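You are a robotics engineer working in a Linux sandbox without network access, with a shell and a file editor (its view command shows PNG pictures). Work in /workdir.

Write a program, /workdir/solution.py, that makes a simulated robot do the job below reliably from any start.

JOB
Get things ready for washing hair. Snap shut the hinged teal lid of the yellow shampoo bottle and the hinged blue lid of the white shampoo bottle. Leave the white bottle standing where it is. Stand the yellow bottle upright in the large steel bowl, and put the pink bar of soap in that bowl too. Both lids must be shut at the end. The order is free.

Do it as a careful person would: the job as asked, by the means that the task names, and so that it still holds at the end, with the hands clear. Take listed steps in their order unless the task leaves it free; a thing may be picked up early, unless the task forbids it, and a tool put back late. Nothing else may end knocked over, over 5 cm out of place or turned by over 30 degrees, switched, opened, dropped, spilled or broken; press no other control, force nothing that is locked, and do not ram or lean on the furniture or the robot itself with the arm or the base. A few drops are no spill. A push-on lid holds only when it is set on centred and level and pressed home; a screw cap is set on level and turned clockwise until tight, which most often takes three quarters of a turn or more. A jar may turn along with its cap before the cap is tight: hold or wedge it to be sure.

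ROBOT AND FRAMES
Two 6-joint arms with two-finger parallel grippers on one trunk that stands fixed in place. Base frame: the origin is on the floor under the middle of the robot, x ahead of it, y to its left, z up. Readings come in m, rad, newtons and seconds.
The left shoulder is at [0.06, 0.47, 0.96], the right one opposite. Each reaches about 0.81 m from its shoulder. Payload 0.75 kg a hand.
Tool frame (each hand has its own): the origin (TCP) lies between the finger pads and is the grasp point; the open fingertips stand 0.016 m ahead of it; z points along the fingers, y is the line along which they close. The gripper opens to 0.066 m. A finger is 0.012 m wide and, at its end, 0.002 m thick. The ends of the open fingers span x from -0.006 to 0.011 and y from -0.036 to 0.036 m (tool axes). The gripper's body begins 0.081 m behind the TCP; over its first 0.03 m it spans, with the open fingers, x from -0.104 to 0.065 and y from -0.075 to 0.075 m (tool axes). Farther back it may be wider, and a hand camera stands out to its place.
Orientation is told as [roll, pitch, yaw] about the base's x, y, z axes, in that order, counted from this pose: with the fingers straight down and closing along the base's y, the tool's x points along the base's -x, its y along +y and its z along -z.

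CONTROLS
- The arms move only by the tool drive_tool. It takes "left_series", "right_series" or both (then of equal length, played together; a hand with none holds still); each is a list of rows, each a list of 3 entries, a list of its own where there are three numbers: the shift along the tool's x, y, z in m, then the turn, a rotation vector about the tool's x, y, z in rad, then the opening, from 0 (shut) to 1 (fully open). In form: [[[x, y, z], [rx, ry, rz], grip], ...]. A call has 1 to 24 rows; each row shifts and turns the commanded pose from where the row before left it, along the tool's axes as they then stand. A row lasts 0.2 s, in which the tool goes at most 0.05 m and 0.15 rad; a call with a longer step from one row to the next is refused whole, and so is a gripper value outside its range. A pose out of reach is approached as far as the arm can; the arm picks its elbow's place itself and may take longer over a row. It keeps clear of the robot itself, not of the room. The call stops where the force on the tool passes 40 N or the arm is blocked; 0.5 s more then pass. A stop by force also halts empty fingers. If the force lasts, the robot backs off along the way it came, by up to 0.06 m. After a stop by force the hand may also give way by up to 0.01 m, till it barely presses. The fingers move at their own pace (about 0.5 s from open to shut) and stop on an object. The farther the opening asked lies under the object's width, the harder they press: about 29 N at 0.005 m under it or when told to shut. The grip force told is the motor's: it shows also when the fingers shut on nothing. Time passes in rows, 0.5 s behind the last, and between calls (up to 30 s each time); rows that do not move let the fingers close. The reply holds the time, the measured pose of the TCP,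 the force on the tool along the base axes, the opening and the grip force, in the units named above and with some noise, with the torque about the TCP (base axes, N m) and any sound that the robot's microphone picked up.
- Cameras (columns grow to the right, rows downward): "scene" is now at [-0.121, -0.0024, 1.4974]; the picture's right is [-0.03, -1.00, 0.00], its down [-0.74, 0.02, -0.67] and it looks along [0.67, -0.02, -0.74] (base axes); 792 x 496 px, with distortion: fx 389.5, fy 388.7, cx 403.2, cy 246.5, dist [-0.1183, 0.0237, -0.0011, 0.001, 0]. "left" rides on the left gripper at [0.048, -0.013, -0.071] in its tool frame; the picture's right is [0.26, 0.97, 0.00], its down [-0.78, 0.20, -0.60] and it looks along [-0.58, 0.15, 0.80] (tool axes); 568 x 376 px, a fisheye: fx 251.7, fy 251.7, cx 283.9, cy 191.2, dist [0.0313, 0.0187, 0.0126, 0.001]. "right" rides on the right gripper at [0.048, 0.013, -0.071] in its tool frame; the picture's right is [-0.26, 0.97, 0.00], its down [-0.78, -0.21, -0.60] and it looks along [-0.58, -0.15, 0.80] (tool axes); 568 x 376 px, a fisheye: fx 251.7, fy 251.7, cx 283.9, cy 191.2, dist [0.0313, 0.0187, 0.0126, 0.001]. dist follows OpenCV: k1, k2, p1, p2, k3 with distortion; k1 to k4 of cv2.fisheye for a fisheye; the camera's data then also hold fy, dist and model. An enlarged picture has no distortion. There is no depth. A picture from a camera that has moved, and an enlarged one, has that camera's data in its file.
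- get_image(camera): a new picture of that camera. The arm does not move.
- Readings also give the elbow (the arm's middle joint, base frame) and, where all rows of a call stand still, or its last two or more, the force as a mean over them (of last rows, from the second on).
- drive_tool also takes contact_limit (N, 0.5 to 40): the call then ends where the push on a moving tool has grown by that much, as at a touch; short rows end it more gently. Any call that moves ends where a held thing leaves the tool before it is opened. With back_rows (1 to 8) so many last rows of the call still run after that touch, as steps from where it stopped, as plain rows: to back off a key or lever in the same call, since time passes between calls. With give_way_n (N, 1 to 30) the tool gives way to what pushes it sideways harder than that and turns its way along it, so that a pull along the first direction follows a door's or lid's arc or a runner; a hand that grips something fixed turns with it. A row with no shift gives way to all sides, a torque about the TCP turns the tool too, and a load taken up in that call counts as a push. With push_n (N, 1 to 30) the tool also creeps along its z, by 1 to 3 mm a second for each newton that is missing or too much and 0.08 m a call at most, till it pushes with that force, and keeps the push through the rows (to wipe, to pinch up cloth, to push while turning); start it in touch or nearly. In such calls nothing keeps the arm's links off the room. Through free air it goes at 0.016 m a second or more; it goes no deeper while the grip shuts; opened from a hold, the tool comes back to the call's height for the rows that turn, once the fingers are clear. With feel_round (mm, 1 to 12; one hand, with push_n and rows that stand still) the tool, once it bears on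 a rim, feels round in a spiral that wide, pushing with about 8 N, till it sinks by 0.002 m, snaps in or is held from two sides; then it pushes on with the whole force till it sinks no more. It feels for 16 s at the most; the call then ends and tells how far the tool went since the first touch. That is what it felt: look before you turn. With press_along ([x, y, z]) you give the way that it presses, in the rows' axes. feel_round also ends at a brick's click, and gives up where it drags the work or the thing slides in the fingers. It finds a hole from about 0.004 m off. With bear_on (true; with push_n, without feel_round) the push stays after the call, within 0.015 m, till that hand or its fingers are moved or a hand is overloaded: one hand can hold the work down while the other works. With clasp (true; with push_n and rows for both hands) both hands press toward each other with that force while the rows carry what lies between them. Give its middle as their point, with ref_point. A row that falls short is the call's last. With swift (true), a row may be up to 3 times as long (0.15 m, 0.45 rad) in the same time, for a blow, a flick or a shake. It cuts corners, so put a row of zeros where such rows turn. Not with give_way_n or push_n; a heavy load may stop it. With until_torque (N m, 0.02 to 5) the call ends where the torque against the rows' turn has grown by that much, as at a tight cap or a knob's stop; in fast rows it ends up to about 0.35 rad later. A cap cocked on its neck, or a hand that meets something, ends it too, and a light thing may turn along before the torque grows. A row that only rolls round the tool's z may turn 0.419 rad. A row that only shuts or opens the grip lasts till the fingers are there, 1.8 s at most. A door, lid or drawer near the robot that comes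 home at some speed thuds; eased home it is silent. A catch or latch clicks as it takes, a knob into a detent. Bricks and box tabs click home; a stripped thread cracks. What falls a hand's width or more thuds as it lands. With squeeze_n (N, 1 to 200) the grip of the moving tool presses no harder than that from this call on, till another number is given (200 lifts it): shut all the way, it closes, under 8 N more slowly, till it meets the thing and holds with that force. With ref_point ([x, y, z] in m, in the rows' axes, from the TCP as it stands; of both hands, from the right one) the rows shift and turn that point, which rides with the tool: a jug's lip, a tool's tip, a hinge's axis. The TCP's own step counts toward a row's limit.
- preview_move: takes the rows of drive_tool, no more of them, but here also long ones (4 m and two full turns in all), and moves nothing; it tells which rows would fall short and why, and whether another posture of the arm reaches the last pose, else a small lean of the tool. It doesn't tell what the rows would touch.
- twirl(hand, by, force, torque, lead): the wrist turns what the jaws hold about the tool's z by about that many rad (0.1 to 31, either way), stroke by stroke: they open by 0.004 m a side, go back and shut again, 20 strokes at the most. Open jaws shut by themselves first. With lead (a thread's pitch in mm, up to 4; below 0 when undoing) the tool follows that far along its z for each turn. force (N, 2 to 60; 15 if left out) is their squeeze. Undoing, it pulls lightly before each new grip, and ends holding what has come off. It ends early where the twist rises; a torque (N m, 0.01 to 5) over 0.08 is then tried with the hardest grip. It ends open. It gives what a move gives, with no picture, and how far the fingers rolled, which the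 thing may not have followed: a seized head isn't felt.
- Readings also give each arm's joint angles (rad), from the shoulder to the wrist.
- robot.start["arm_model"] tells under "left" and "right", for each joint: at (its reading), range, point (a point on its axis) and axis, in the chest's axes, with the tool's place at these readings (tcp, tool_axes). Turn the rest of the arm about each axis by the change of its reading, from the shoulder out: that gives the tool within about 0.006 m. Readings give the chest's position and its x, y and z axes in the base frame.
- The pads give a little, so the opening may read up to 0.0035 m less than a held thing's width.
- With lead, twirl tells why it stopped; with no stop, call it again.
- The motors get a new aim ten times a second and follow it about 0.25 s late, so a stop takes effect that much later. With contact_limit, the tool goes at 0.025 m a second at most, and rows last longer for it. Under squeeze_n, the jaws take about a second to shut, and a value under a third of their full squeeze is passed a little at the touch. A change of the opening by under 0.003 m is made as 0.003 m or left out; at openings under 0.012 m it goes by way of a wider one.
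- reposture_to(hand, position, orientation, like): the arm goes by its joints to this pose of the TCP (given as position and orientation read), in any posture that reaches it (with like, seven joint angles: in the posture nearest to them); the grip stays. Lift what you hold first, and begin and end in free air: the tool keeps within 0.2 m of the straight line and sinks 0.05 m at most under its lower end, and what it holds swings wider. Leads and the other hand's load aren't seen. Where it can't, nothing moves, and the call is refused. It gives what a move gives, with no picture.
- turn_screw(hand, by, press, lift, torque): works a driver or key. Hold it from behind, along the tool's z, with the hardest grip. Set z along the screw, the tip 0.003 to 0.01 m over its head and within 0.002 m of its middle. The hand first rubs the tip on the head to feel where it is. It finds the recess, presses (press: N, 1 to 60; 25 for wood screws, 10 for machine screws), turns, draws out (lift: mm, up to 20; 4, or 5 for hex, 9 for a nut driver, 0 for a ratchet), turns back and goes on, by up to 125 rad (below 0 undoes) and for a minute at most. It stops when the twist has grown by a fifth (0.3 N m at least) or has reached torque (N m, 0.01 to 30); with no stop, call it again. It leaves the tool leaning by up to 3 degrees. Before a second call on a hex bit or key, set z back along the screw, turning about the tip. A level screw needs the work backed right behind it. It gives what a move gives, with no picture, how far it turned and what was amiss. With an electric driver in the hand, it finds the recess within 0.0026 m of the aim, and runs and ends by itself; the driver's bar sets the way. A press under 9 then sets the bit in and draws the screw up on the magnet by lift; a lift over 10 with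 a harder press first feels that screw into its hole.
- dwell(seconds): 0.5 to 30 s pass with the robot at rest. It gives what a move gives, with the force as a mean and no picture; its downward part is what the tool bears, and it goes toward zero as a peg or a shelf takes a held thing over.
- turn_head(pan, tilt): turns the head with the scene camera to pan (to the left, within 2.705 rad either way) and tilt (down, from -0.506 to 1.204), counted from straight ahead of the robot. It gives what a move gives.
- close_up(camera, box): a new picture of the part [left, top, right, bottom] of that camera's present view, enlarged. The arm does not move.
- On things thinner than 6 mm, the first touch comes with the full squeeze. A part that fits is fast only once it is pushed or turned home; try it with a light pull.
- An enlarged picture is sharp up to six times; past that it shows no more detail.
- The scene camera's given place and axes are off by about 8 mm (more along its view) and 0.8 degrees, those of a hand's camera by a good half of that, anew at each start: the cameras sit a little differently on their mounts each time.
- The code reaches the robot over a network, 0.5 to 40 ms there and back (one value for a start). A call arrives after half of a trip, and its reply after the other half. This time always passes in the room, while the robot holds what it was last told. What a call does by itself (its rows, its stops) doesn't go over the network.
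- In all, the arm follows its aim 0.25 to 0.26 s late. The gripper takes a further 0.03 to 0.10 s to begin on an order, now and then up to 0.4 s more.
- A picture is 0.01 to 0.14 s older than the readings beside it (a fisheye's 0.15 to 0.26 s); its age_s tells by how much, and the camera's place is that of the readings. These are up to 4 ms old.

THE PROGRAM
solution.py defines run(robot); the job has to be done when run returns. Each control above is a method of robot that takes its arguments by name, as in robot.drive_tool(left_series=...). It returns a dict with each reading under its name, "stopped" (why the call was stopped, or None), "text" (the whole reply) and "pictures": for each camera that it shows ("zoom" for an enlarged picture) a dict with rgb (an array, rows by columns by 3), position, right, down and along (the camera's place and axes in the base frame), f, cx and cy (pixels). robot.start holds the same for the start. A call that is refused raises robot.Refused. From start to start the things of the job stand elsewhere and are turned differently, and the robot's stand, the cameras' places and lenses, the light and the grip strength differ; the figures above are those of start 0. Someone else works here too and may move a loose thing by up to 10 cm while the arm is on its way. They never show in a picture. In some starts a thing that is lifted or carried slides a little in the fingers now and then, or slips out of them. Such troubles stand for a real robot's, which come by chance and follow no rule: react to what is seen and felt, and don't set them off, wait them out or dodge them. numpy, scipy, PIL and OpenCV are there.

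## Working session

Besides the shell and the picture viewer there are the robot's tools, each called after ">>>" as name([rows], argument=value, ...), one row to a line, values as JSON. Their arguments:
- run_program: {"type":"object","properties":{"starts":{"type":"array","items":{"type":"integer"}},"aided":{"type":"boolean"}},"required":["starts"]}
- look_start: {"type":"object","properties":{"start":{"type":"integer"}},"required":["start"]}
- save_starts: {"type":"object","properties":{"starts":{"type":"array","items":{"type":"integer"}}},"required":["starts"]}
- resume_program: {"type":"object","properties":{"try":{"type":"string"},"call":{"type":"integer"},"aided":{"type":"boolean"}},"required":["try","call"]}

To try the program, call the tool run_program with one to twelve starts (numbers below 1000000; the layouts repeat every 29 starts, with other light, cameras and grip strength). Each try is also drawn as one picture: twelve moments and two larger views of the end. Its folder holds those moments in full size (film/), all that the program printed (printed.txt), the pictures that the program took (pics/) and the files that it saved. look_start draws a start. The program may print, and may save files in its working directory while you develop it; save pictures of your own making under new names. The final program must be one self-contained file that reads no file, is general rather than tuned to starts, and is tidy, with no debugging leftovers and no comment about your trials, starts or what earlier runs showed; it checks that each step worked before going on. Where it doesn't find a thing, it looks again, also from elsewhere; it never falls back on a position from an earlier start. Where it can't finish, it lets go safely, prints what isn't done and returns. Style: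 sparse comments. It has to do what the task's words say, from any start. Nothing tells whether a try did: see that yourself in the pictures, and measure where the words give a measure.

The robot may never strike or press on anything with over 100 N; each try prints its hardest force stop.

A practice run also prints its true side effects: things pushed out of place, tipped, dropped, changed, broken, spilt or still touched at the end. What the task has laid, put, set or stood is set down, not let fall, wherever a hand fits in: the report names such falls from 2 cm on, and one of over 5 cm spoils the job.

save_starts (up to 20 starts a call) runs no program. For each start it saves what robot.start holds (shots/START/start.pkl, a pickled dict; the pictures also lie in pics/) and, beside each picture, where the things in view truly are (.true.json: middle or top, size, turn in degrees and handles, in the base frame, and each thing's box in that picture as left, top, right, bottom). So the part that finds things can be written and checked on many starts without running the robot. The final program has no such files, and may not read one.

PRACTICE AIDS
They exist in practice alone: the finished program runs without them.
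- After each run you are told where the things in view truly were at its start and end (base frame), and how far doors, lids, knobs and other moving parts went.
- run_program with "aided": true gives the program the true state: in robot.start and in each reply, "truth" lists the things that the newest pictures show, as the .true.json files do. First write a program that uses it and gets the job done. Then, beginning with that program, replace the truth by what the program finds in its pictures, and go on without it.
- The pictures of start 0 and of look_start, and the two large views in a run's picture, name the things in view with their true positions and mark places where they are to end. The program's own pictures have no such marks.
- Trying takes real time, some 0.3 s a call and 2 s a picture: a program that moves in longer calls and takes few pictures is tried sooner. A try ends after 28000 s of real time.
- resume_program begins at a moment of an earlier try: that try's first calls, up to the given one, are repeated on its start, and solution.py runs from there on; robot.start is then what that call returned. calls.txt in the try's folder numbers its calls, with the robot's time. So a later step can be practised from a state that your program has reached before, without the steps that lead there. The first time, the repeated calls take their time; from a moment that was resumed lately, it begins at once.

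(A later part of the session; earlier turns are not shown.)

>>> run_program(starts=[1000,1001,1002,1003,1004,1005,1006,1007,1008,1009])

```text
start 1000: the program ran to its end; ended at 179 s after 135 calls; force stops 0; side effects: none; picture: runs/058_start1000/film.png
truly, at the start (base frame, m): shampoo bottle flip lid middle [0.502, -0.24, 1.066], turned to 100.0 degrees (shut 0.0, open 150.0); junior shampoo bottle flip lid middle [0.535, 0.398, 1.064], turned to 110.0 degrees (shut 0.0, open 150.0); junior shampoo bottle middle [0.557, 0.375, 0.947], turned 44.0 degrees; steel mixing bowl middle [0.52, 0.0, 0.912], turned -90.0 degrees; bar of soap middle [0.531, 0.23, 0.865], turned -166.0 degrees; shampoo bottle middle [0.53, -0.24, 0.947], turned 90.0 degrees
truly, at the end (base frame, m): shampoo bottle flip lid middle [0.53, -0.24, 1.05], turned to -0.0 degrees (shut 0.0, open 150.0); junior shampoo bottle flip lid middle [0.504, -0.019, 1.054], turned to -0.0 degrees (shut 0.0, open 150.0); junior shampoo bottle middle [0.504, -0.019, 0.951], turned -49.0 degrees; steel mixing bowl middle [0.521, -0.001, 0.912], turned -90.0 degrees; bar of soap middle [0.545, 0.013, 0.869], turned 122.0 degrees
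truly, parts that move: shampoo bottle flip lid turns from 0 (shut) to 150 (open) degrees: 100 at the start, -0 to 100 on the way, -0 at the end; junior shampoo bottle flip lid turns from 0 (shut) to 150 (open) degrees: 110 at the start, -0 to 110 on the way, -0 at the end; right table drawer slides from 0 (shut) to 320 (open) mm: 0 at the start, 0 to 0 on the way, 0 at the end; right bulb wall of the blue bottle slides from 0 (shut) to 4 (open) mm: -0 at the start, -0 to -0 on the way, -0 at the end; left bulb wall of the blue bottle slides from 0 (shut) to 4 (open) mm: -0 at the start, -0 to -0 on the way, -0 at the end; left table drawer slides from 0 (shut) to 320 (open) mm: 0 at the start, 0 to 0 on the way, 0 at the end; left bulb wall of the serum bottle slides from 0 (shut) to 4 (open) mm: -0 at the start, -0 to -0 on the way, -0 at the end; right bulb wall of the serum bottle slides from 0 (shut) to 4 (open) mm: -0 at the start, -0 to -0 on the way, -0 at the end
Done.

start 1001: the program ran to its end; ended at 166 s after 128 calls; force stops 0; side effects: none; picture: runs/058_start1001/film.png
truly, at the start (base frame, m): shampoo bottle flip lid middle [0.502, -0.24, 1.066], turned to 100.0 degrees (shut 0.0, open 150.0); junior shampoo bottle flip lid middle [0.55, 0.17, 1.064], turned to 110.0 degrees (shut 0.0, open 150.0); junior shampoo bottle middle [0.575, 0.189, 0.947], turned 128.0 degrees; steel mixing bowl middle [0.52, 0.0, 0.912], turned -90.0 degrees; bar of soap middle [0.434, 0.206, 0.865], turned -119.0 degrees; shampoo bottle middle [0.53, -0.24, 0.947], turned 90.0 degrees
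truly, at the end (base frame, m): shampoo bottle flip lid middle [0.53, -0.24, 1.05], turned to -0.0 degrees (shut 0.0, open 150.0); junior shampoo bottle flip lid middle [0.544, 0.02, 1.054], turned to -0.0 degrees (shut 0.0, open 150.0); junior shampoo bottle middle [0.544, 0.02, 0.951], turned 129.0 degrees; steel mixing bowl middle [0.52, 0.0, 0.912], turned -90.0 degrees; bar of soap middle [0.511, -0.021, 0.869], turned -39.0 degrees
truly, parts that move: shampoo bottle flip lid turns from 0 (shut) to 150 (open) degrees: 100 at the start, -0 to 100 on the way, -0 at the end; junior shampoo bottle flip lid turns from 0 (shut) to 150 (open) degrees: 110 at the start, -0 to 110 on the way, -0 at the end; right table drawer slides from 0 (shut) to 320 (open) mm: 0 at the start, 0 to 0 on the way, 0 at the end; right bulb wall of the blue bottle slides from 0 (shut) to 4 (open) mm: -0 at the start, -0 to -0 on the way, -0 at the end; left bulb wall of the blue bottle slides from 0 (shut) to 4 (open) mm: -0 at the start, -0 to -0 on the way, -0 at the end; left table drawer slides from 0 (shut) to 320 (open) mm: 0 at the start, 0 to 0 on the way, 0 at the end
Done.

start 1002: the program ran to its end; ended at 165 s after 133 calls; force stops 0; side effects: none; picture: runs/058_start1002/film.png
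truly, at the start (base frame, m): shampoo bottle flip lid middle [0.452, -0.29, 1.066], turned to 100.0 degrees (shut 0.0, open 150.0); junior shampoo bottle flip lid middle [0.518, 0.294, 1.064], turned to 110.0 degrees (shut 0.0, open 150.0); junior shampoo bottle middle [0.548, 0.286, 0.947], turned 74.0 degrees; steel mixing bowl middle [0.42, -0.079, 0.912], turned -176.0 degrees; bar of soap middle [0.349, 0.168, 0.865], turned -110.0 degrees; shampoo bottle middle [0.48, -0.29, 0.947], turned 90.0 degrees
truly, at the end (base frame, m): shampoo bottle flip lid middle [0.48, -0.29, 1.05], turned to -0.0 degrees (shut 0.0, open 150.0); junior shampoo bottle flip lid middle [0.446, -0.057, 1.054], turned to -0.0 degrees (shut 0.0, open 150.0); junior shampoo bottle middle [0.446, -0.057, 0.951], turned 112.0 degrees; steel mixing bowl middle [0.421, -0.077, 0.912], turned -177.0 degrees; bar of soap middle [0.409, -0.095, 0.869], turned -57.0 degrees; shampoo bottle middle [0.48, -0.29, 0.947], turned 90.0 degrees
truly, parts that move: shampoo bottle flip lid turns from 0 (shut) to 150 (open) degrees: 100 at the start, -0 to 100 on the way, -0 at the end; junior shampoo bottle flip lid turns from 0 (shut) to 150 (open) degrees: 110 at the start, -0 to 110 on the way, -0 at the end; right table drawer slides from 0 (shut) to 320 (open) mm: 0 at the start, 0 to 0 on the way, 0 at the end; left bulb wall of the blue bottle slides from 0 (shut) to 4 (open) mm: -0 at the start, -0 to -0 on the way, -0 at the end; right bulb wall of the blue bottle slides from 0 (shut) to 4 (open) mm: -0 at the start, -0 to -0 on the way, -0 at the end; left table drawer slides from 0 (shut) to 320 (open) mm: 0 at the start, 0 to 0 on the way, 0 at the end; left bulb wall of the serum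 bottle slides from 0 (shut) to 4 (open) mm: -0 at the start, -0 to -0 on the way, -0 at the end; right bulb wall of the serum bottle slides from 0 (shut) to 4 (open) mm: -0 at the start, -0 to -0 on the way, -0 at the end
Done.

start 1003: the program ran to its end; ended at 165 s after 125 calls; force stops 0; side effects: none; picture: runs/058_start1003/film.png
truly, at the start (base frame, m): shampoo bottle flip lid middle [0.552, -0.19, 1.066], turned to 100.0 degrees (shut 0.0, open 150.0); junior shampoo bottle flip lid middle [0.544, 0.215, 1.064], turned to 110.0 degrees (shut 0.0, open 150.0); junior shampoo bottle middle [0.573, 0.228, 0.947], turned 114.0 degrees; steel mixing bowl middle [0.534, 0.034, 0.912], turned -176.0 degrees; bar of soap middle [0.454, 0.273, 0.865], turned 135.0 degrees
truly, at the end (base frame, m): shampoo bottle flip lid middle [0.58, -0.19, 1.05], turned to -0.0 degrees (shut 0.0, open 150.0); junior shampoo bottle flip lid middle [0.551, 0.059, 1.054], turned to 0.0 degrees (shut 0.0, open 150.0); junior shampoo bottle middle [0.551, 0.059, 0.951], turned 130.0 degrees; steel mixing bowl middle [0.534, 0.034, 0.912], turned -176.0 degrees; bar of soap middle [0.524, 0.011, 0.869], turned 143.0 degrees
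truly, parts that move: shampoo bottle flip lid turns from 0 (shut) to 150 (open) degrees: 100 at the start, -0 to 100 on the way, -0 at the end; junior shampoo bottle flip lid turns from 0 (shut) to 150 (open) degrees: 110 at the start, -0 to 110 on the way, 0 at the end; right table drawer slides from 0 (shut) to 320 (open) mm: 0 at the start, 0 to 0 on the way, 0 at the end; left bulb wall of the blue bottle slides from 0 (shut) to 4 (open) mm: -0 at the start, -0 to -0 on the way, -0 at the end; left table drawer slides from 0 (shut) to 320 (open) mm: 0 at the start, 0 to 0 on the way, 0 at the end; right bulb wall of the blue bottle slides from 0 (shut) to 4 (open) mm: -0 at the start, -0 to -0 on the way, -0 at the end
Done.

start 1004: the program ran to its end; ended at 191 s after 146 calls; force stops 0; side effects: none; picture: runs/058_start1004/film.png
truly, at the start (base frame, m): shampoo bottle flip lid middle [0.602, -0.24, 1.066], turned to 100.0 degrees (shut 0.0, open 150.0); junior shampoo bottle flip lid middle [0.631, 0.308, 1.064], turned to 110.0 degrees (shut 0.0, open 150.0); junior shampoo bottle middle [0.634, 0.277, 0.947], turned 5.0 degrees; steel mixing bowl middle [0.602, -0.018, 0.912], turned 3.0 degrees; bar of soap middle [0.487, 0.325, 0.865], turned -114.0 degrees
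truly, at the end (base frame, m): shampoo bottle flip lid middle [0.63, -0.24, 1.05], turned to -0.0 degrees (shut 0.0, open 150.0); junior shampoo bottle flip lid middle [0.588, 0.002, 1.054], turned to -0.0 degrees (shut 0.0, open 150.0); junior shampoo bottle middle [0.588, 0.002, 0.951], turned 29.0 degrees; steel mixing bowl middle [0.604, -0.016, 0.912], turned 4.0 degrees; bar of soap middle [0.623, -0.038, 0.869], turned 40.0 degrees
truly, parts that move: shampoo bottle flip lid turns from 0 (shut) to 150 (open) degrees: 100 at the start, -0 to 100 on the way, -0 at the end; junior shampoo bottle flip lid turns from 0 (shut) to 150 (open) degrees: 110 at the start, -0 to 110 on the way, -0 at the end; right table drawer slides from 0 (shut) to 320 (open) mm: 0 at the start, 0 to 0 on the way, 0 at the end; left table drawer slides from 0 (shut) to 320 (open) mm: 0 at the start, 0 to 0 on the way, 0 at the end; left bulb wall of the serum bottle slides from 0 (shut) to 4 (open) mm: -0 at the start, -0 to -0 on the way, -0 at the end; right bulb wall of the blue bottle slides from 0 (shut) to 4 (open) mm: -0 at the start, -0 to -0 on the way, -0 at the end; left bulb wall of the blue bottle slides from 0 (shut) to 4 (open) mm: -0 at the start, -0 to -0 on the way, -0 at the end
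Done.

start 1005: the program ran to its end; ended at 179 s after 139 calls; force stops 0; side effects: none; picture: runs/058_start1005/film.png
truly, at the start (base frame, m): shampoo bottle flip lid middle [0.552, -0.19, 1.066], turned to 100.0 degrees (shut 0.0, open 150.0); junior shampoo bottle flip lid middle [0.501, 0.271, 1.064], turned to 110.0 degrees (shut 0.0, open 150.0); junior shampoo bottle middle [0.529, 0.285, 0.947], turned 116.0 degrees; steel mixing bowl middle [0.536, 0.058, 0.912], turned -177.0 degrees; bar of soap middle [0.433, 0.309, 0.865], turned 114.0 degrees
truly, at the end (base frame, m): shampoo bottle flip lid middle [0.58, -0.19, 1.05], turned to -0.0 degrees (shut 0.0, open 150.0); junior shampoo bottle flip lid middle [0.52, 0.043, 1.054], turned to -0.0 degrees (shut 0.0, open 150.0); junior shampoo bottle middle [0.52, 0.043, 0.951], turned 140.0 degrees; steel mixing bowl middle [0.536, 0.058, 0.912], turned -177.0 degrees; bar of soap middle [0.555, 0.079, 0.869], turned 138.0 degrees
truly, parts that move: shampoo bottle flip lid turns from 0 (shut) to 150 (open) degrees: 100 at the start, 0 to 100 on the way, -0 at the end; junior shampoo bottle flip lid turns from 0 (shut) to 150 (open) degrees: 110 at the start, -0 to 110 on the way, -0 at the end; right table drawer slides from 0 (shut) to 320 (open) mm: 0 at the start, 0 to 0 on the way, 0 at the end; right bulb wall of the blue bottle slides from 0 (shut) to 4 (open) mm: -0 at the start, -0 to -0 on the way, -0 at the end; left table drawer slides from 0 (shut) to 320 (open) mm: 0 at the start, 0 to 0 on the way, 0 at the end; left bulb wall of the blue bottle slides from 0 (shut) to 4 (open) mm: -0 at the start, -0 to -0 on the way, -0 at the end
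Done.

start 1006: the program ran to its end; ended at 223 s after 161 calls; force stops 0; side effects: none; picture: runs/058_start1006/film.png
truly, at the start (base frame, m): shampoo bottle flip lid middle [0.402, -0.34, 1.066], turned to 100.0 degrees (shut 0.0, open 150.0); junior shampoo bottle flip lid middle [0.433, 0.262, 1.064], turned to 110.0 degrees (shut 0.0, open 150.0); junior shampoo bottle middle [0.402, 0.265, 0.947], turned -95.0 degrees; steel mixing bowl middle [0.357, -0.122, 0.912], turned -86.0 degrees; bar of soap middle [0.334, 0.144, 0.865], turned -100.0 degrees; shampoo bottle middle [0.43, -0.34, 0.947], turned 90.0 degrees; left bulb wall of the serum bottle middle [0.591, 0.613, 0.948], slid to -0.0 (shut 0.0, open 0.004); right bulb wall of the serum bottle middle [0.589, 0.617, 0.948], slid to -0.0 (shut 0.0, open 0.004); dropper middle [0.59, 0.615, 0.898], turned -70.0 degrees; bottle cap middle [0.625, 0.34, 0.94], turned -72.0 degrees; bottle cap middle [0.645, 0.515, 0.925], turned -65.0 degrees; hair oil bottle middle [0.59, 0.615, 0.889], turned -70.0 degrees; teaspoon measure middle [0.608, -0.535, 0.852], turned -8.0 degrees; right table drawer middle [0.458, -0.45, 0.751], slid to 0.0 (shut 0.0, open 0.32); half-teaspoon measure middle [0.605, -0.586, 0.852], turned -2.0 degrees; vanilla extract bottle middle [0.625, 0.34, 0.897], turned -72.0 degrees
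truly, at the end (base frame, m): shampoo bottle flip lid middle [0.43, -0.34, 1.05], turned to -0.0 degrees (shut 0.0, open 150.0); junior shampoo bottle flip lid middle [0.335, -0.132, 1.054], turned to 0.0 degrees (shut 0.0, open 150.0); junior shampoo bottle middle [0.335, -0.132, 0.951], turned -69.0 degrees; steel mixing bowl middle [0.357, -0.122, 0.912], turned -86.0 degrees; bar of soap middle [0.383, -0.115, 0.869], turned -71.0 degrees; shampoo bottle middle [0.43, -0.34, 0.947], turned 90.0 degrees; left bulb wall of the serum bottle middle [0.591, 0.613, 0.948], slid to -0.0 (shut 0.0, open 0.004)
truly, parts that move: shampoo bottle flip lid turns from 0 (shut) to 150 (open) degrees: 100 at the start, -0 to 100 on the way, -0 at the end; junior shampoo bottle flip lid turns from 0 (shut) to 150 (open) degrees: 110 at the start, -0 to 110 on the way, 0 at the end; left bulb wall of the serum bottle slides from 0 (shut) to 4 (open) mm: -0 at the start, -0 to -0 on the way, -0 at the end; right bulb wall of the serum bottle slides from 0 (shut) to 4 (open) mm: -0 at the start, -0 to -0 on the way, -0 at the end; right table drawer slides from 0 (shut) to 320 (open) mm: 0 at the start, 0 to 0 on the way, 0 at the end; left bulb wall of the blue bottle slides from 0 (shut) to 4 (open) mm: -0 at the start, -0 to -0 on the way, -0 at the end; right bulb wall of the blue bottle slides from 0 (shut) to 4 (open) mm: -0 at the start, -0 to -0 on the way, -0 at the end; left table drawer slides from 0 (shut) to 320 (open) mm: 0 at the start, 0 to 0 on the way, 0 at the end
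Trouble: the soap is not where it was
Trouble: the left arm did not get there: stopped in row 7 (left hand): the held thing left the tool; the commanded pose is now the measured one
Done.

start 1007: the program ran to its end; ended at 207 s after 168 calls; force stops 0; side effects: none; picture: runs/058_start1007/film.png
truly, at the start (base frame, m): shampoo bottle flip lid middle [0.552, -0.29, 1.066], turned to 100.0 degrees (shut 0.0, open 150.0); junior shampoo bottle flip lid middle [0.601, 0.249, 1.064], turned to 110.0 degrees (shut 0.0, open 150.0); junior shampoo bottle middle [0.613, 0.22, 0.947], turned 23.0 degrees; steel mixing bowl middle [0.57, -0.05, 0.912], turned -90.0 degrees; bar of soap middle [0.449, 0.125, 0.865], turned 3.0 degrees; shampoo bottle middle [0.58, -0.29, 0.947], turned 90.0 degrees
truly, at the end (base frame, m): shampoo bottle flip lid middle [0.58, -0.29, 1.05], turned to -0.0 degrees (shut 0.0, open 150.0); junior shampoo bottle flip lid middle [0.561, -0.027, 1.054], turned to -0.0 degrees (shut 0.0, open 150.0); junior shampoo bottle middle [0.561, -0.027, 0.951], turned 60.0 degrees; steel mixing bowl middle [0.573, -0.048, 0.912], turned -90.0 degrees; bar of soap middle [0.599, -0.065, 0.869], turned -122.0 degrees
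truly, parts that move: shampoo bottle flip lid turns from 0 (shut) to 150 (open) degrees: 100 at the start, -0 to 100 on the way, -0 at the end; junior shampoo bottle flip lid turns from 0 (shut) to 150 (open) degrees: 110 at the start, -0 to 110 on the way, -0 at the end; right table drawer slides from 0 (shut) to 320 (open) mm: 0 at the start, 0 to 0 on the way, 0 at the end; left bulb wall of the blue bottle slides from 0 (shut) to 4 (open) mm: -0 at the start, -0 to -0 on the way, -0 at the end; right bulb wall of the blue bottle slides from 0 (shut) to 4 (open) mm: -0 at the start, -0 to -0 on the way, -0 at the end; left table drawer slides from 0 (shut) to 320 (open) mm: 0 at the start, 0 to 0 on the way, 0 at the end; left bulb wall of the serum bottle slides from 0 (shut) to 4 (open) mm: -0 at the start, -0 to -0 on the way, -0 at the end
Trouble: the yellow bottle does not come down freely on the floor of the bowl
Done.

start 1008: the program ran to its end; ended at 240 s after 179 calls; force stops 0; side effects: none; picture: runs/058_start1008/film.png
truly, at the start (base frame, m): shampoo bottle flip lid middle [0.602, -0.34, 1.066], turned to 100.0 degrees (shut 0.0, open 150.0); junior shampoo bottle flip lid middle [0.546, 0.238, 1.064], turned to 110.0 degrees (shut 0.0, open 150.0); junior shampoo bottle middle [0.568, 0.26, 0.947], turned 135.0 degrees; steel mixing bowl middle [0.561, -0.099, 0.912], turned -14.0 degrees; bar of soap middle [0.49, 0.145, 0.865], turned -112.0 degrees; shampoo bottle middle [0.63, -0.34, 0.947], turned 90.0 degrees
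truly, at the end (base frame, m): shampoo bottle flip lid middle [0.63, -0.34, 1.05], turned to -0.0 degrees (shut 0.0, open 150.0); junior shampoo bottle flip lid middle [0.546, -0.082, 1.054], turned to -0.0 degrees (shut 0.0, open 150.0); junior shampoo bottle middle [0.546, -0.081, 0.951], turned 34.0 degrees; steel mixing bowl middle [0.562, -0.098, 0.912], turned -14.0 degrees; bar of soap middle [0.582, -0.118, 0.869], turned -135.0 degrees
truly, parts that move: shampoo bottle flip lid turns from 0 (shut) to 150 (open) degrees: 100 at the start, -0 to 100 on the way, -0 at the end; junior shampoo bottle flip lid turns from 0 (shut) to 150 (open) degrees: 110 at the start, -0 to 110 on the way, -0 at the end; right table drawer slides from 0 (shut) to 320 (open) mm: 0 at the start, 0 to 0 on the way, 0 at the end; left bulb wall of the blue bottle slides from 0 (shut) to 4 (open) mm: -0 at the start, -0 to -0 on the way, -0 at the end; right bulb wall of the blue bottle slides from 0 (shut) to 4 (open) mm: -0 at the start, -0 to -0 on the way, -0 at the end; left table drawer slides from 0 (shut) to 320 (open) mm: 0 at the start, 0 to 0 on the way, 0 at the end; left bulb wall of the serum bottle slides from 0 (shut) to 4 (open) mm: -0 at the start, -0 to -0 on the way, -0 at the end; right bulb wall of the serum bottle slides from 0 (shut) to 4 (open) mm: -0 at the start, -0 to -0 on the way, -0 at the end
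Trouble: the left arm did not get there: stopped in row 6 (left hand): the held thing left the tool; the commanded pose is now the measured one
Done.

start 1009: the program ran to its end; ended at 196 s after 157 calls; force stops 0; side effects: none; picture: runs/058_start1009/film.png
truly, at the start (base frame, m): shampoo bottle flip lid middle [0.502, -0.24, 1.066], turned to 100.0 degrees (shut 0.0, open 150.0); junior shampoo bottle flip lid middle [0.535, 0.215, 1.064], turned to 110.0 degrees (shut 0.0, open 150.0); junior shampoo bottle middle [0.505, 0.225, 0.947], turned -108.0 degrees; steel mixing bowl middle [0.472, -0.011, 0.912], turned 160.0 degrees; bar of soap middle [0.385, 0.291, 0.865], turned -125.0 degrees; shampoo bottle middle [0.53, -0.24, 0.947], turned 90.0 degrees
truly, at the end (base frame, m): shampoo bottle flip lid middle [0.53, -0.24, 1.05], turned to -0.0 degrees (shut 0.0, open 150.0); junior shampoo bottle flip lid middle [0.486, 0.002, 1.054], turned to -0.0 degrees (shut 0.0, open 150.0); junior shampoo bottle middle [0.487, 0.002, 0.951], turned -58.0 degrees; steel mixing bowl middle [0.47, -0.012, 0.912], turned 161.0 degrees; bar of soap middle [0.445, -0.026, 0.869], turned 120.0 degrees
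truly, parts that move: shampoo bottle flip lid turns from 0 (shut) to 150 (open) degrees: 100 at the start, -0 to 100 on the way, -0 at the end; junior shampoo bottle flip lid turns from 0 (shut) to 150 (open) degrees: 110 at the start, -0 to 110 on the way, -0 at the end; right table drawer slides from 0 (shut) to 320 (open) mm: 0 at the start, 0 to 0 on the way, 0 at the end; left bulb wall of the blue bottle slides from 0 (shut) to 4 (open) mm: -0 at the start, -0 to -0 on the way, -0 at the end; left table drawer slides from 0 (shut) to 320 (open) mm: 0 at the start, 0 to 0 on the way, 0 at the end; right bulb wall of the blue bottle slides from 0 (shut) to 4 (open) mm: -0 at the start, -0 to -0 on the way, -0 at the end
Trouble: the left arm did not get there: stopped in row 8 (left hand): the held thing left the tool; the commanded pose is now the measured one
Done.
```

```bash
cd /workdir; ls runs/058_start1000 runs/058_start1000/film; cat dev/mont.py; for s in 1006 1008 1009 1007; do echo == $s; grep -n -i "left the tool\|thud\|stopped" runs/058_start$s/calls.txt | cut -c1-260 | head -5; done; head -5 runs/058_start1006/calls.txt | cut -c1-200
```

```text
runs/058_start1000:
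calls.txt
film
film.png
pics
printed.txt
solution.py

runs/058_start1000/film:
00_0s.png
01_17s.png
02_35s.png
03_46s.png
04_63s.png
05_78s.png
06_94s.png
07_106s.png
08_121s.png
09_154s.png
10_164s.png
11_179s.png
import sys, numpy as np
from PIL import Image, ImageDraw
out, cols, w = sys.argv[1], int(sys.argv[2]), int(sys.argv[3])
ims = [Image.open(f).convert('RGB') for f in sys.argv[4:]]
ims = [i.resize((w, int(i.height * w / i.width)), Image.LANCZOS) for i in ims]
h = max(i.height for i in ims); rows = -(-len(ims) // cols)
M = Image.new('RGB', (cols * w, rows * h))
for k, (i, f) in enumerate(zip(ims, sys.argv[4:])):
    ImageDraw.Draw(i).text((3, 3), '/'.join(f.split('/')[1:]), fill=(255, 0, 0))
    M.paste(i, (k % cols * w, k // cols * h))
M.save(out)
== 1006
== 1008
== 1009
== 1007
1 1.2 s turn_head
2 3.1 s drive_tool
3 5.1 s drive_tool
4 5.1 s get_image
5 6.1 s close_up
```

View /workdir/runs/058_start1008/film.png

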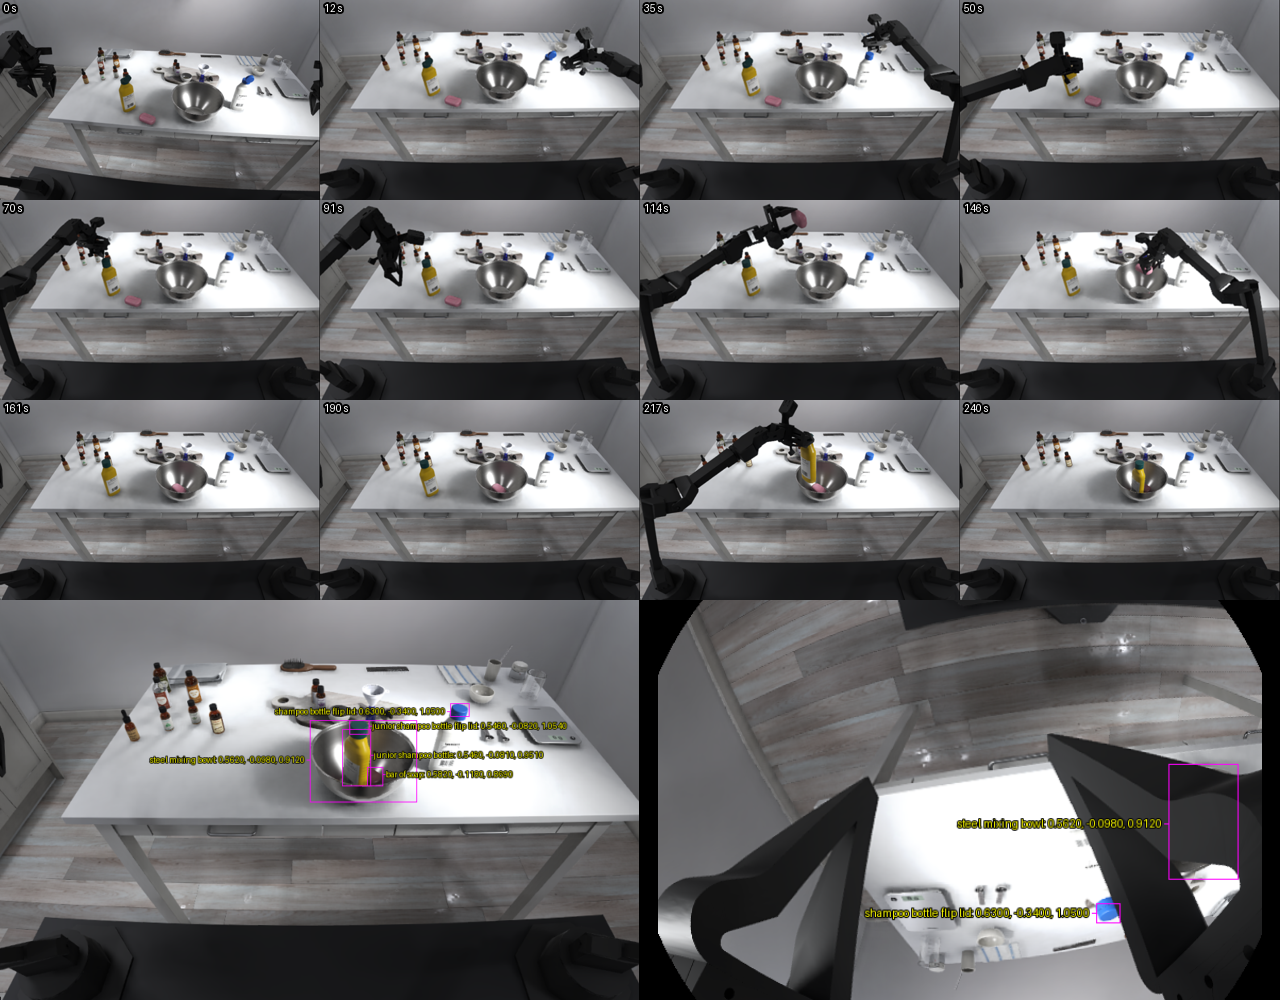

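```bash
cd /workdir && cat > /tmp/ends.py <<'E'
import sys, glob
from PIL import Image, ImageDraw
runs = sorted(glob.glob(f'runs/{sys.argv[1]}_start*'))
tiles=[]
for r in runs:
    im = Image.open(sorted(glob.glob(r+'/film/*.png'))[-1]).convert('RGB')
    w,h = im.size
    c = im.crop((int(w*.33), int(h*.08), int(w*.88), int(h*.68))).resize((400,273), Image.LANCZOS)
    ImageDraw.Draw(c).text((3,3), r.split('start')[1], fill=(255,0,0))
    tiles.append(c)
M = Image.new('RGB',(1600,273*(-(-len(tiles)//4))))
for k,t in enumerate(tiles): M.paste(t,(k%4*400,k//4*273))
M.save(sys.argv[2])
E
python /tmp/ends.py 058 /tmp/ends058.png; for s in 1006 1008 1009; do echo == $s; ls runs/058_start$s/film | tr '\n' ' '; echo; ls runs/058_start$s/pics | tr '\n' ' ' | sed 's/[0-9a-z_]*\.json //g' | cut -c1-1400; echo; done
```

```text
== 1006
00_0s.png 01_13s.png 02_35s.png 03_46s.png 04_66s.png 05_78s.png 06_108s.png 07_127s.png 08_148s.png 09_172s.png 10_201s.png 11_223s.png 
000_left.png 000_right.png 000_scene.png 005_scene.png 006_zoom.png 007_zoom.png 008_zoom.png 009_zoom.png 012_right.png 013_right.png 015_right.png 019_right.png 024_right.png 027_right.png 040_scene.png 041_zoom.png 042_zoom.png 043_zoom.png 044_zoom.png 047_left.png 048_left.png 050_left.png 054_left.png 059_left.png 061_left.png 076_scene.png 077_zoom.png 078_zoom.png 079_zoom.png 080_zoom.png 084_left.png 085_left.png 087_left.png 091_scene.png 092_zoom.png 093_zoom.png 094_zoom.png 095_zoom.png 099_left.png 100_left.png 105_left.png 114_scene.png 115_zoom.png 116_zoom.png 117_zoom.png 118_zoom.png 122_left.png 123_left.png 125_left.png 130_left.png 133_left.png 134_scene.png 135_zoom.png 140_left.png 145_scene.png 146_zoom.png 147_zoom.png 148_zoom.png 149_zoom.png 152_left.png 154_left.png 158_left.png 160_left.png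 163_left.png 164_scene.png 165_zoom.png 166_scene.png 167_zoom.png 171_left.png 178_left.png 182_scene.png 183_zoom.png 184_zoom.png 185_zoom.png 186_zoom.png 

== 1008
00_0s.png 01_12s.png 02_35s.png 03_50s.png 04_70s.png 05_91s.png 06_114s.png 07_146s.png 08_161s.png 09_190s.png 10_217s.png 11_240s.png 
000_left.png 000_right.png 000_scene.png 005_scene.png 006_zoom.png 007_zoom.png 008_zoom.png 009_zoom.png 012_right.png 013_right.png 016_right.png 020_right.png 025_right.png 026_right.png 028_right.png 046_scene.png 047_zoom.png 048_zoom.png 049_zoom.png 050_zoom.png 053_left.png 054_left.png 056_left.png 060_left.png 065_left.png 066_left.png 070_left.png 086_scene.png 087_zoom.png 088_zoom.png 089_zoom.png 090_zoom.png 094_left.png 095_left.png 098_left.png 103_left.png 108_left.png 111_right.png 112_right.png 115_right.png 126_right.png 129_right.png 130_scene.png 131_zoom.png 136_right.png 140_scene.png 141_zoom.png 142_zoom.png 143_zoom.png 144_zoom.png 148_left.png 149_left.png 152_left.png 156_left.png 161_scene.png 162_zoom.png 163_zoom.png 164_zoom.png 165_zoom.png 169_left.png 171_left.png 176_left.png 178_left.png 181_left.png 182_scene.png 183_zoom.png 184_scene.png 185_zoom.png 189_left.png 199_left.png 202_scene.png 203_zoom.png 204_zoom.png 205_zoom.png 206_zoom.png 

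== 1009
00_0s.png 01_13s.png 02_30s.png 03_48s.png 04_68s.png 05_82s.png 06_105s.png 07_120s.png 08_137s.png 09_171s.png 10_184s.png 11_196s.png 
000_left.png 000_right.png 000_scene.png 005_scene.png 006_zoom.png 007_zoom.png 008_zoom.png 009_zoom.png 012_right.png 013_right.png 015_right.png 019_right.png 024_right.png 028_right.png 043_scene.png 044_zoom.png 045_zoom.png 046_zoom.png 047_zoom.png 050_left.png 051_left.png 053_left.png 057_left.png 062_left.png 063_left.png 067_left.png 085_scene.png 086_zoom.png 087_zoom.png 088_zoom.png 089_zoom.png 093_left.png 094_left.png 096_left.png 105_scene.png 106_zoom.png 107_zoom.png 108_zoom.png 109_zoom.png 112_left.png 113_left.png 115_left.png 120_left.png 125_left.png 126_scene.png 127_zoom.png 133_left.png 138_scene.png 139_zoom.png 140_zoom.png 141_zoom.png 142_zoom.png 146_left.png 147_left.png 149_left.png 153_left.png 156_left.png 158_left.png 159_scene.png 160_zoom.png 161_scene.png 162_zoom.png 166_left.png 173_left.png 178_scene.png 179_zoom.png 180_zoom.png 181_zoom.png 182_zoom.png 
```

View /tmp/ends058.png

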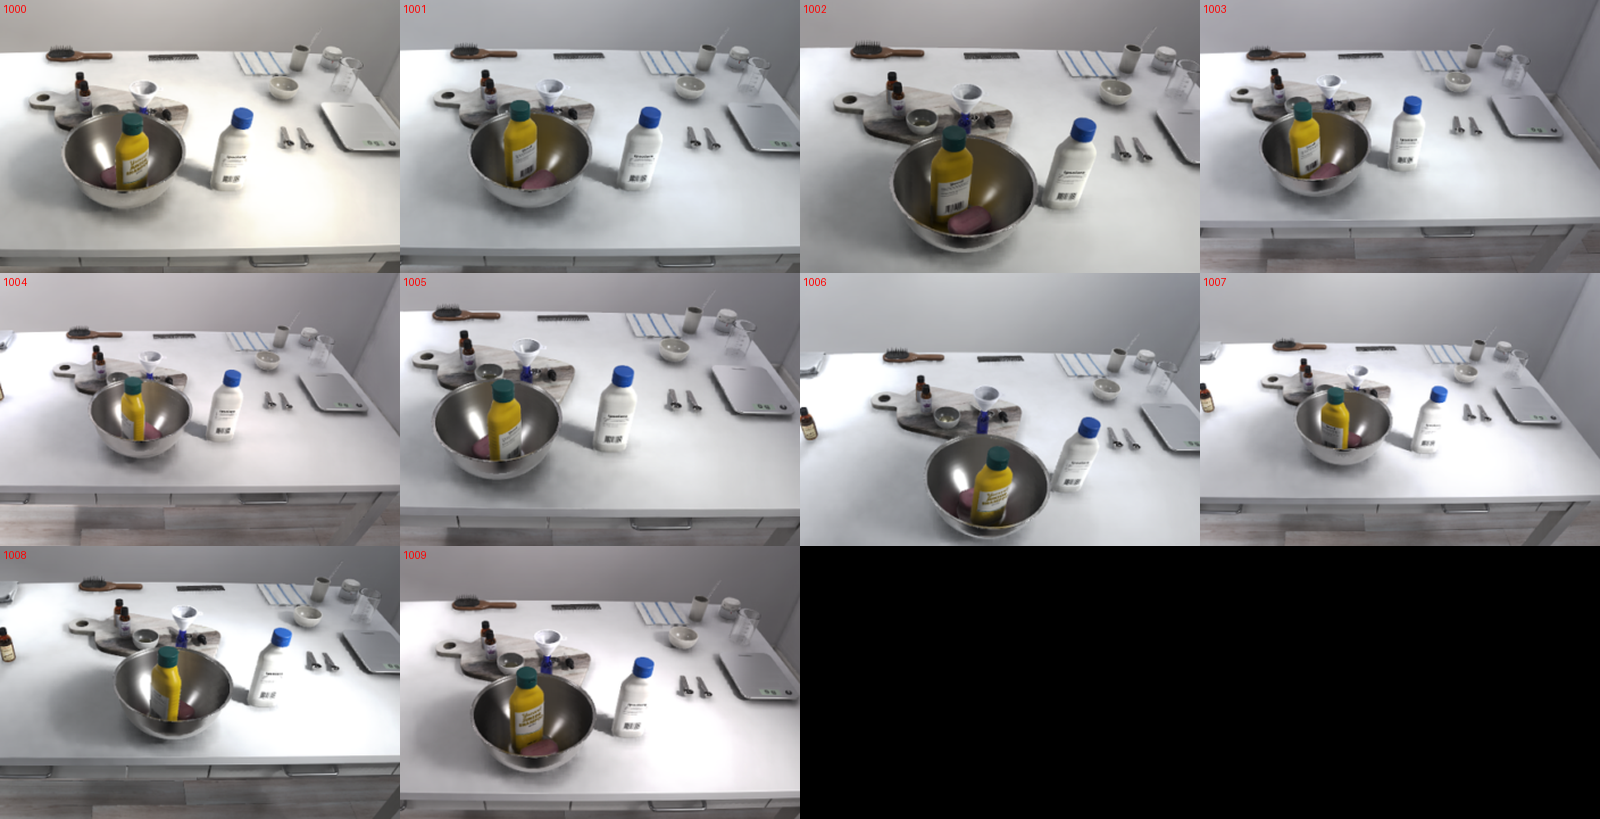

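```bash
cd /workdir && R=runs/058_start; python dev/mont.py /tmp/slips.png 4 400 ${R}1006/pics/076_scene.png ${R}1006/pics/091_scene.png ${R}1006/pics/105_left.png ${R}1006/pics/114_scene.png ${R}1008/pics/156_left.png ${R}1008/pics/161_scene.png ${R}1009/pics/096_left.png ${R}1009/pics/105_scene.png; md5sum solution.py runs/058_start1009/solution.py
```

```text
41f93c75d35c6736cbb2f4a5d4d29622  solution.py
41f93c75d35c6736cbb2f4a5d4d29622  runs/058_start1009/solution.py
```

View /tmp/slips.png

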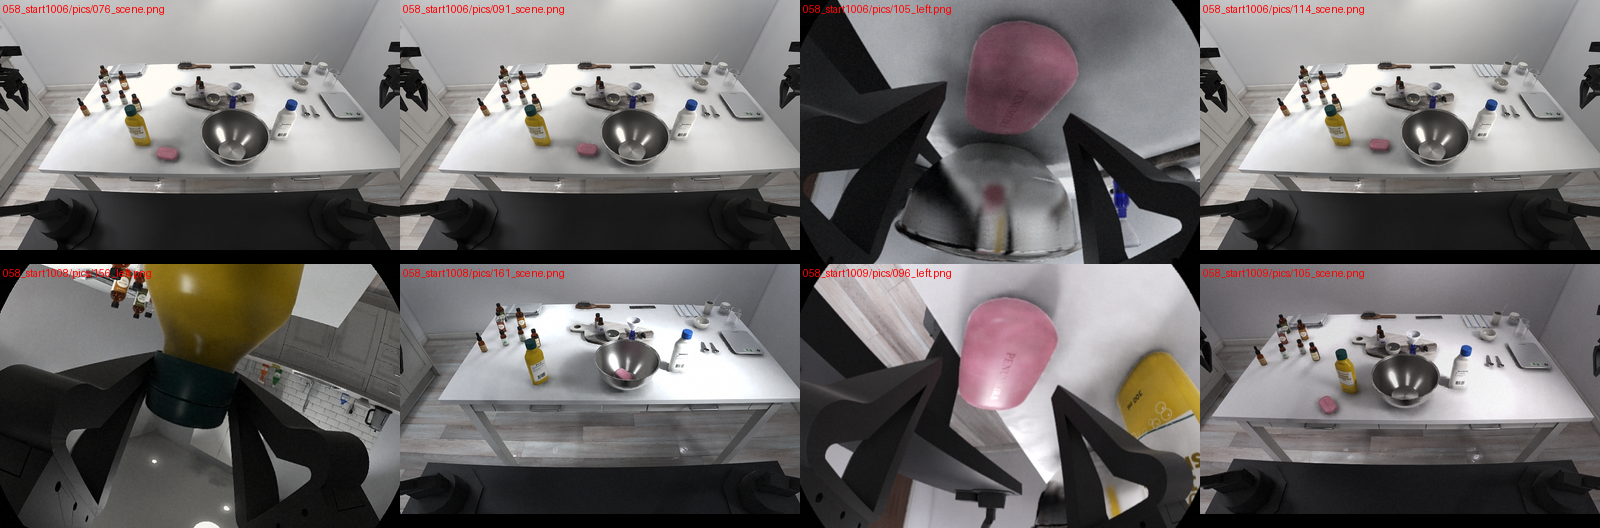

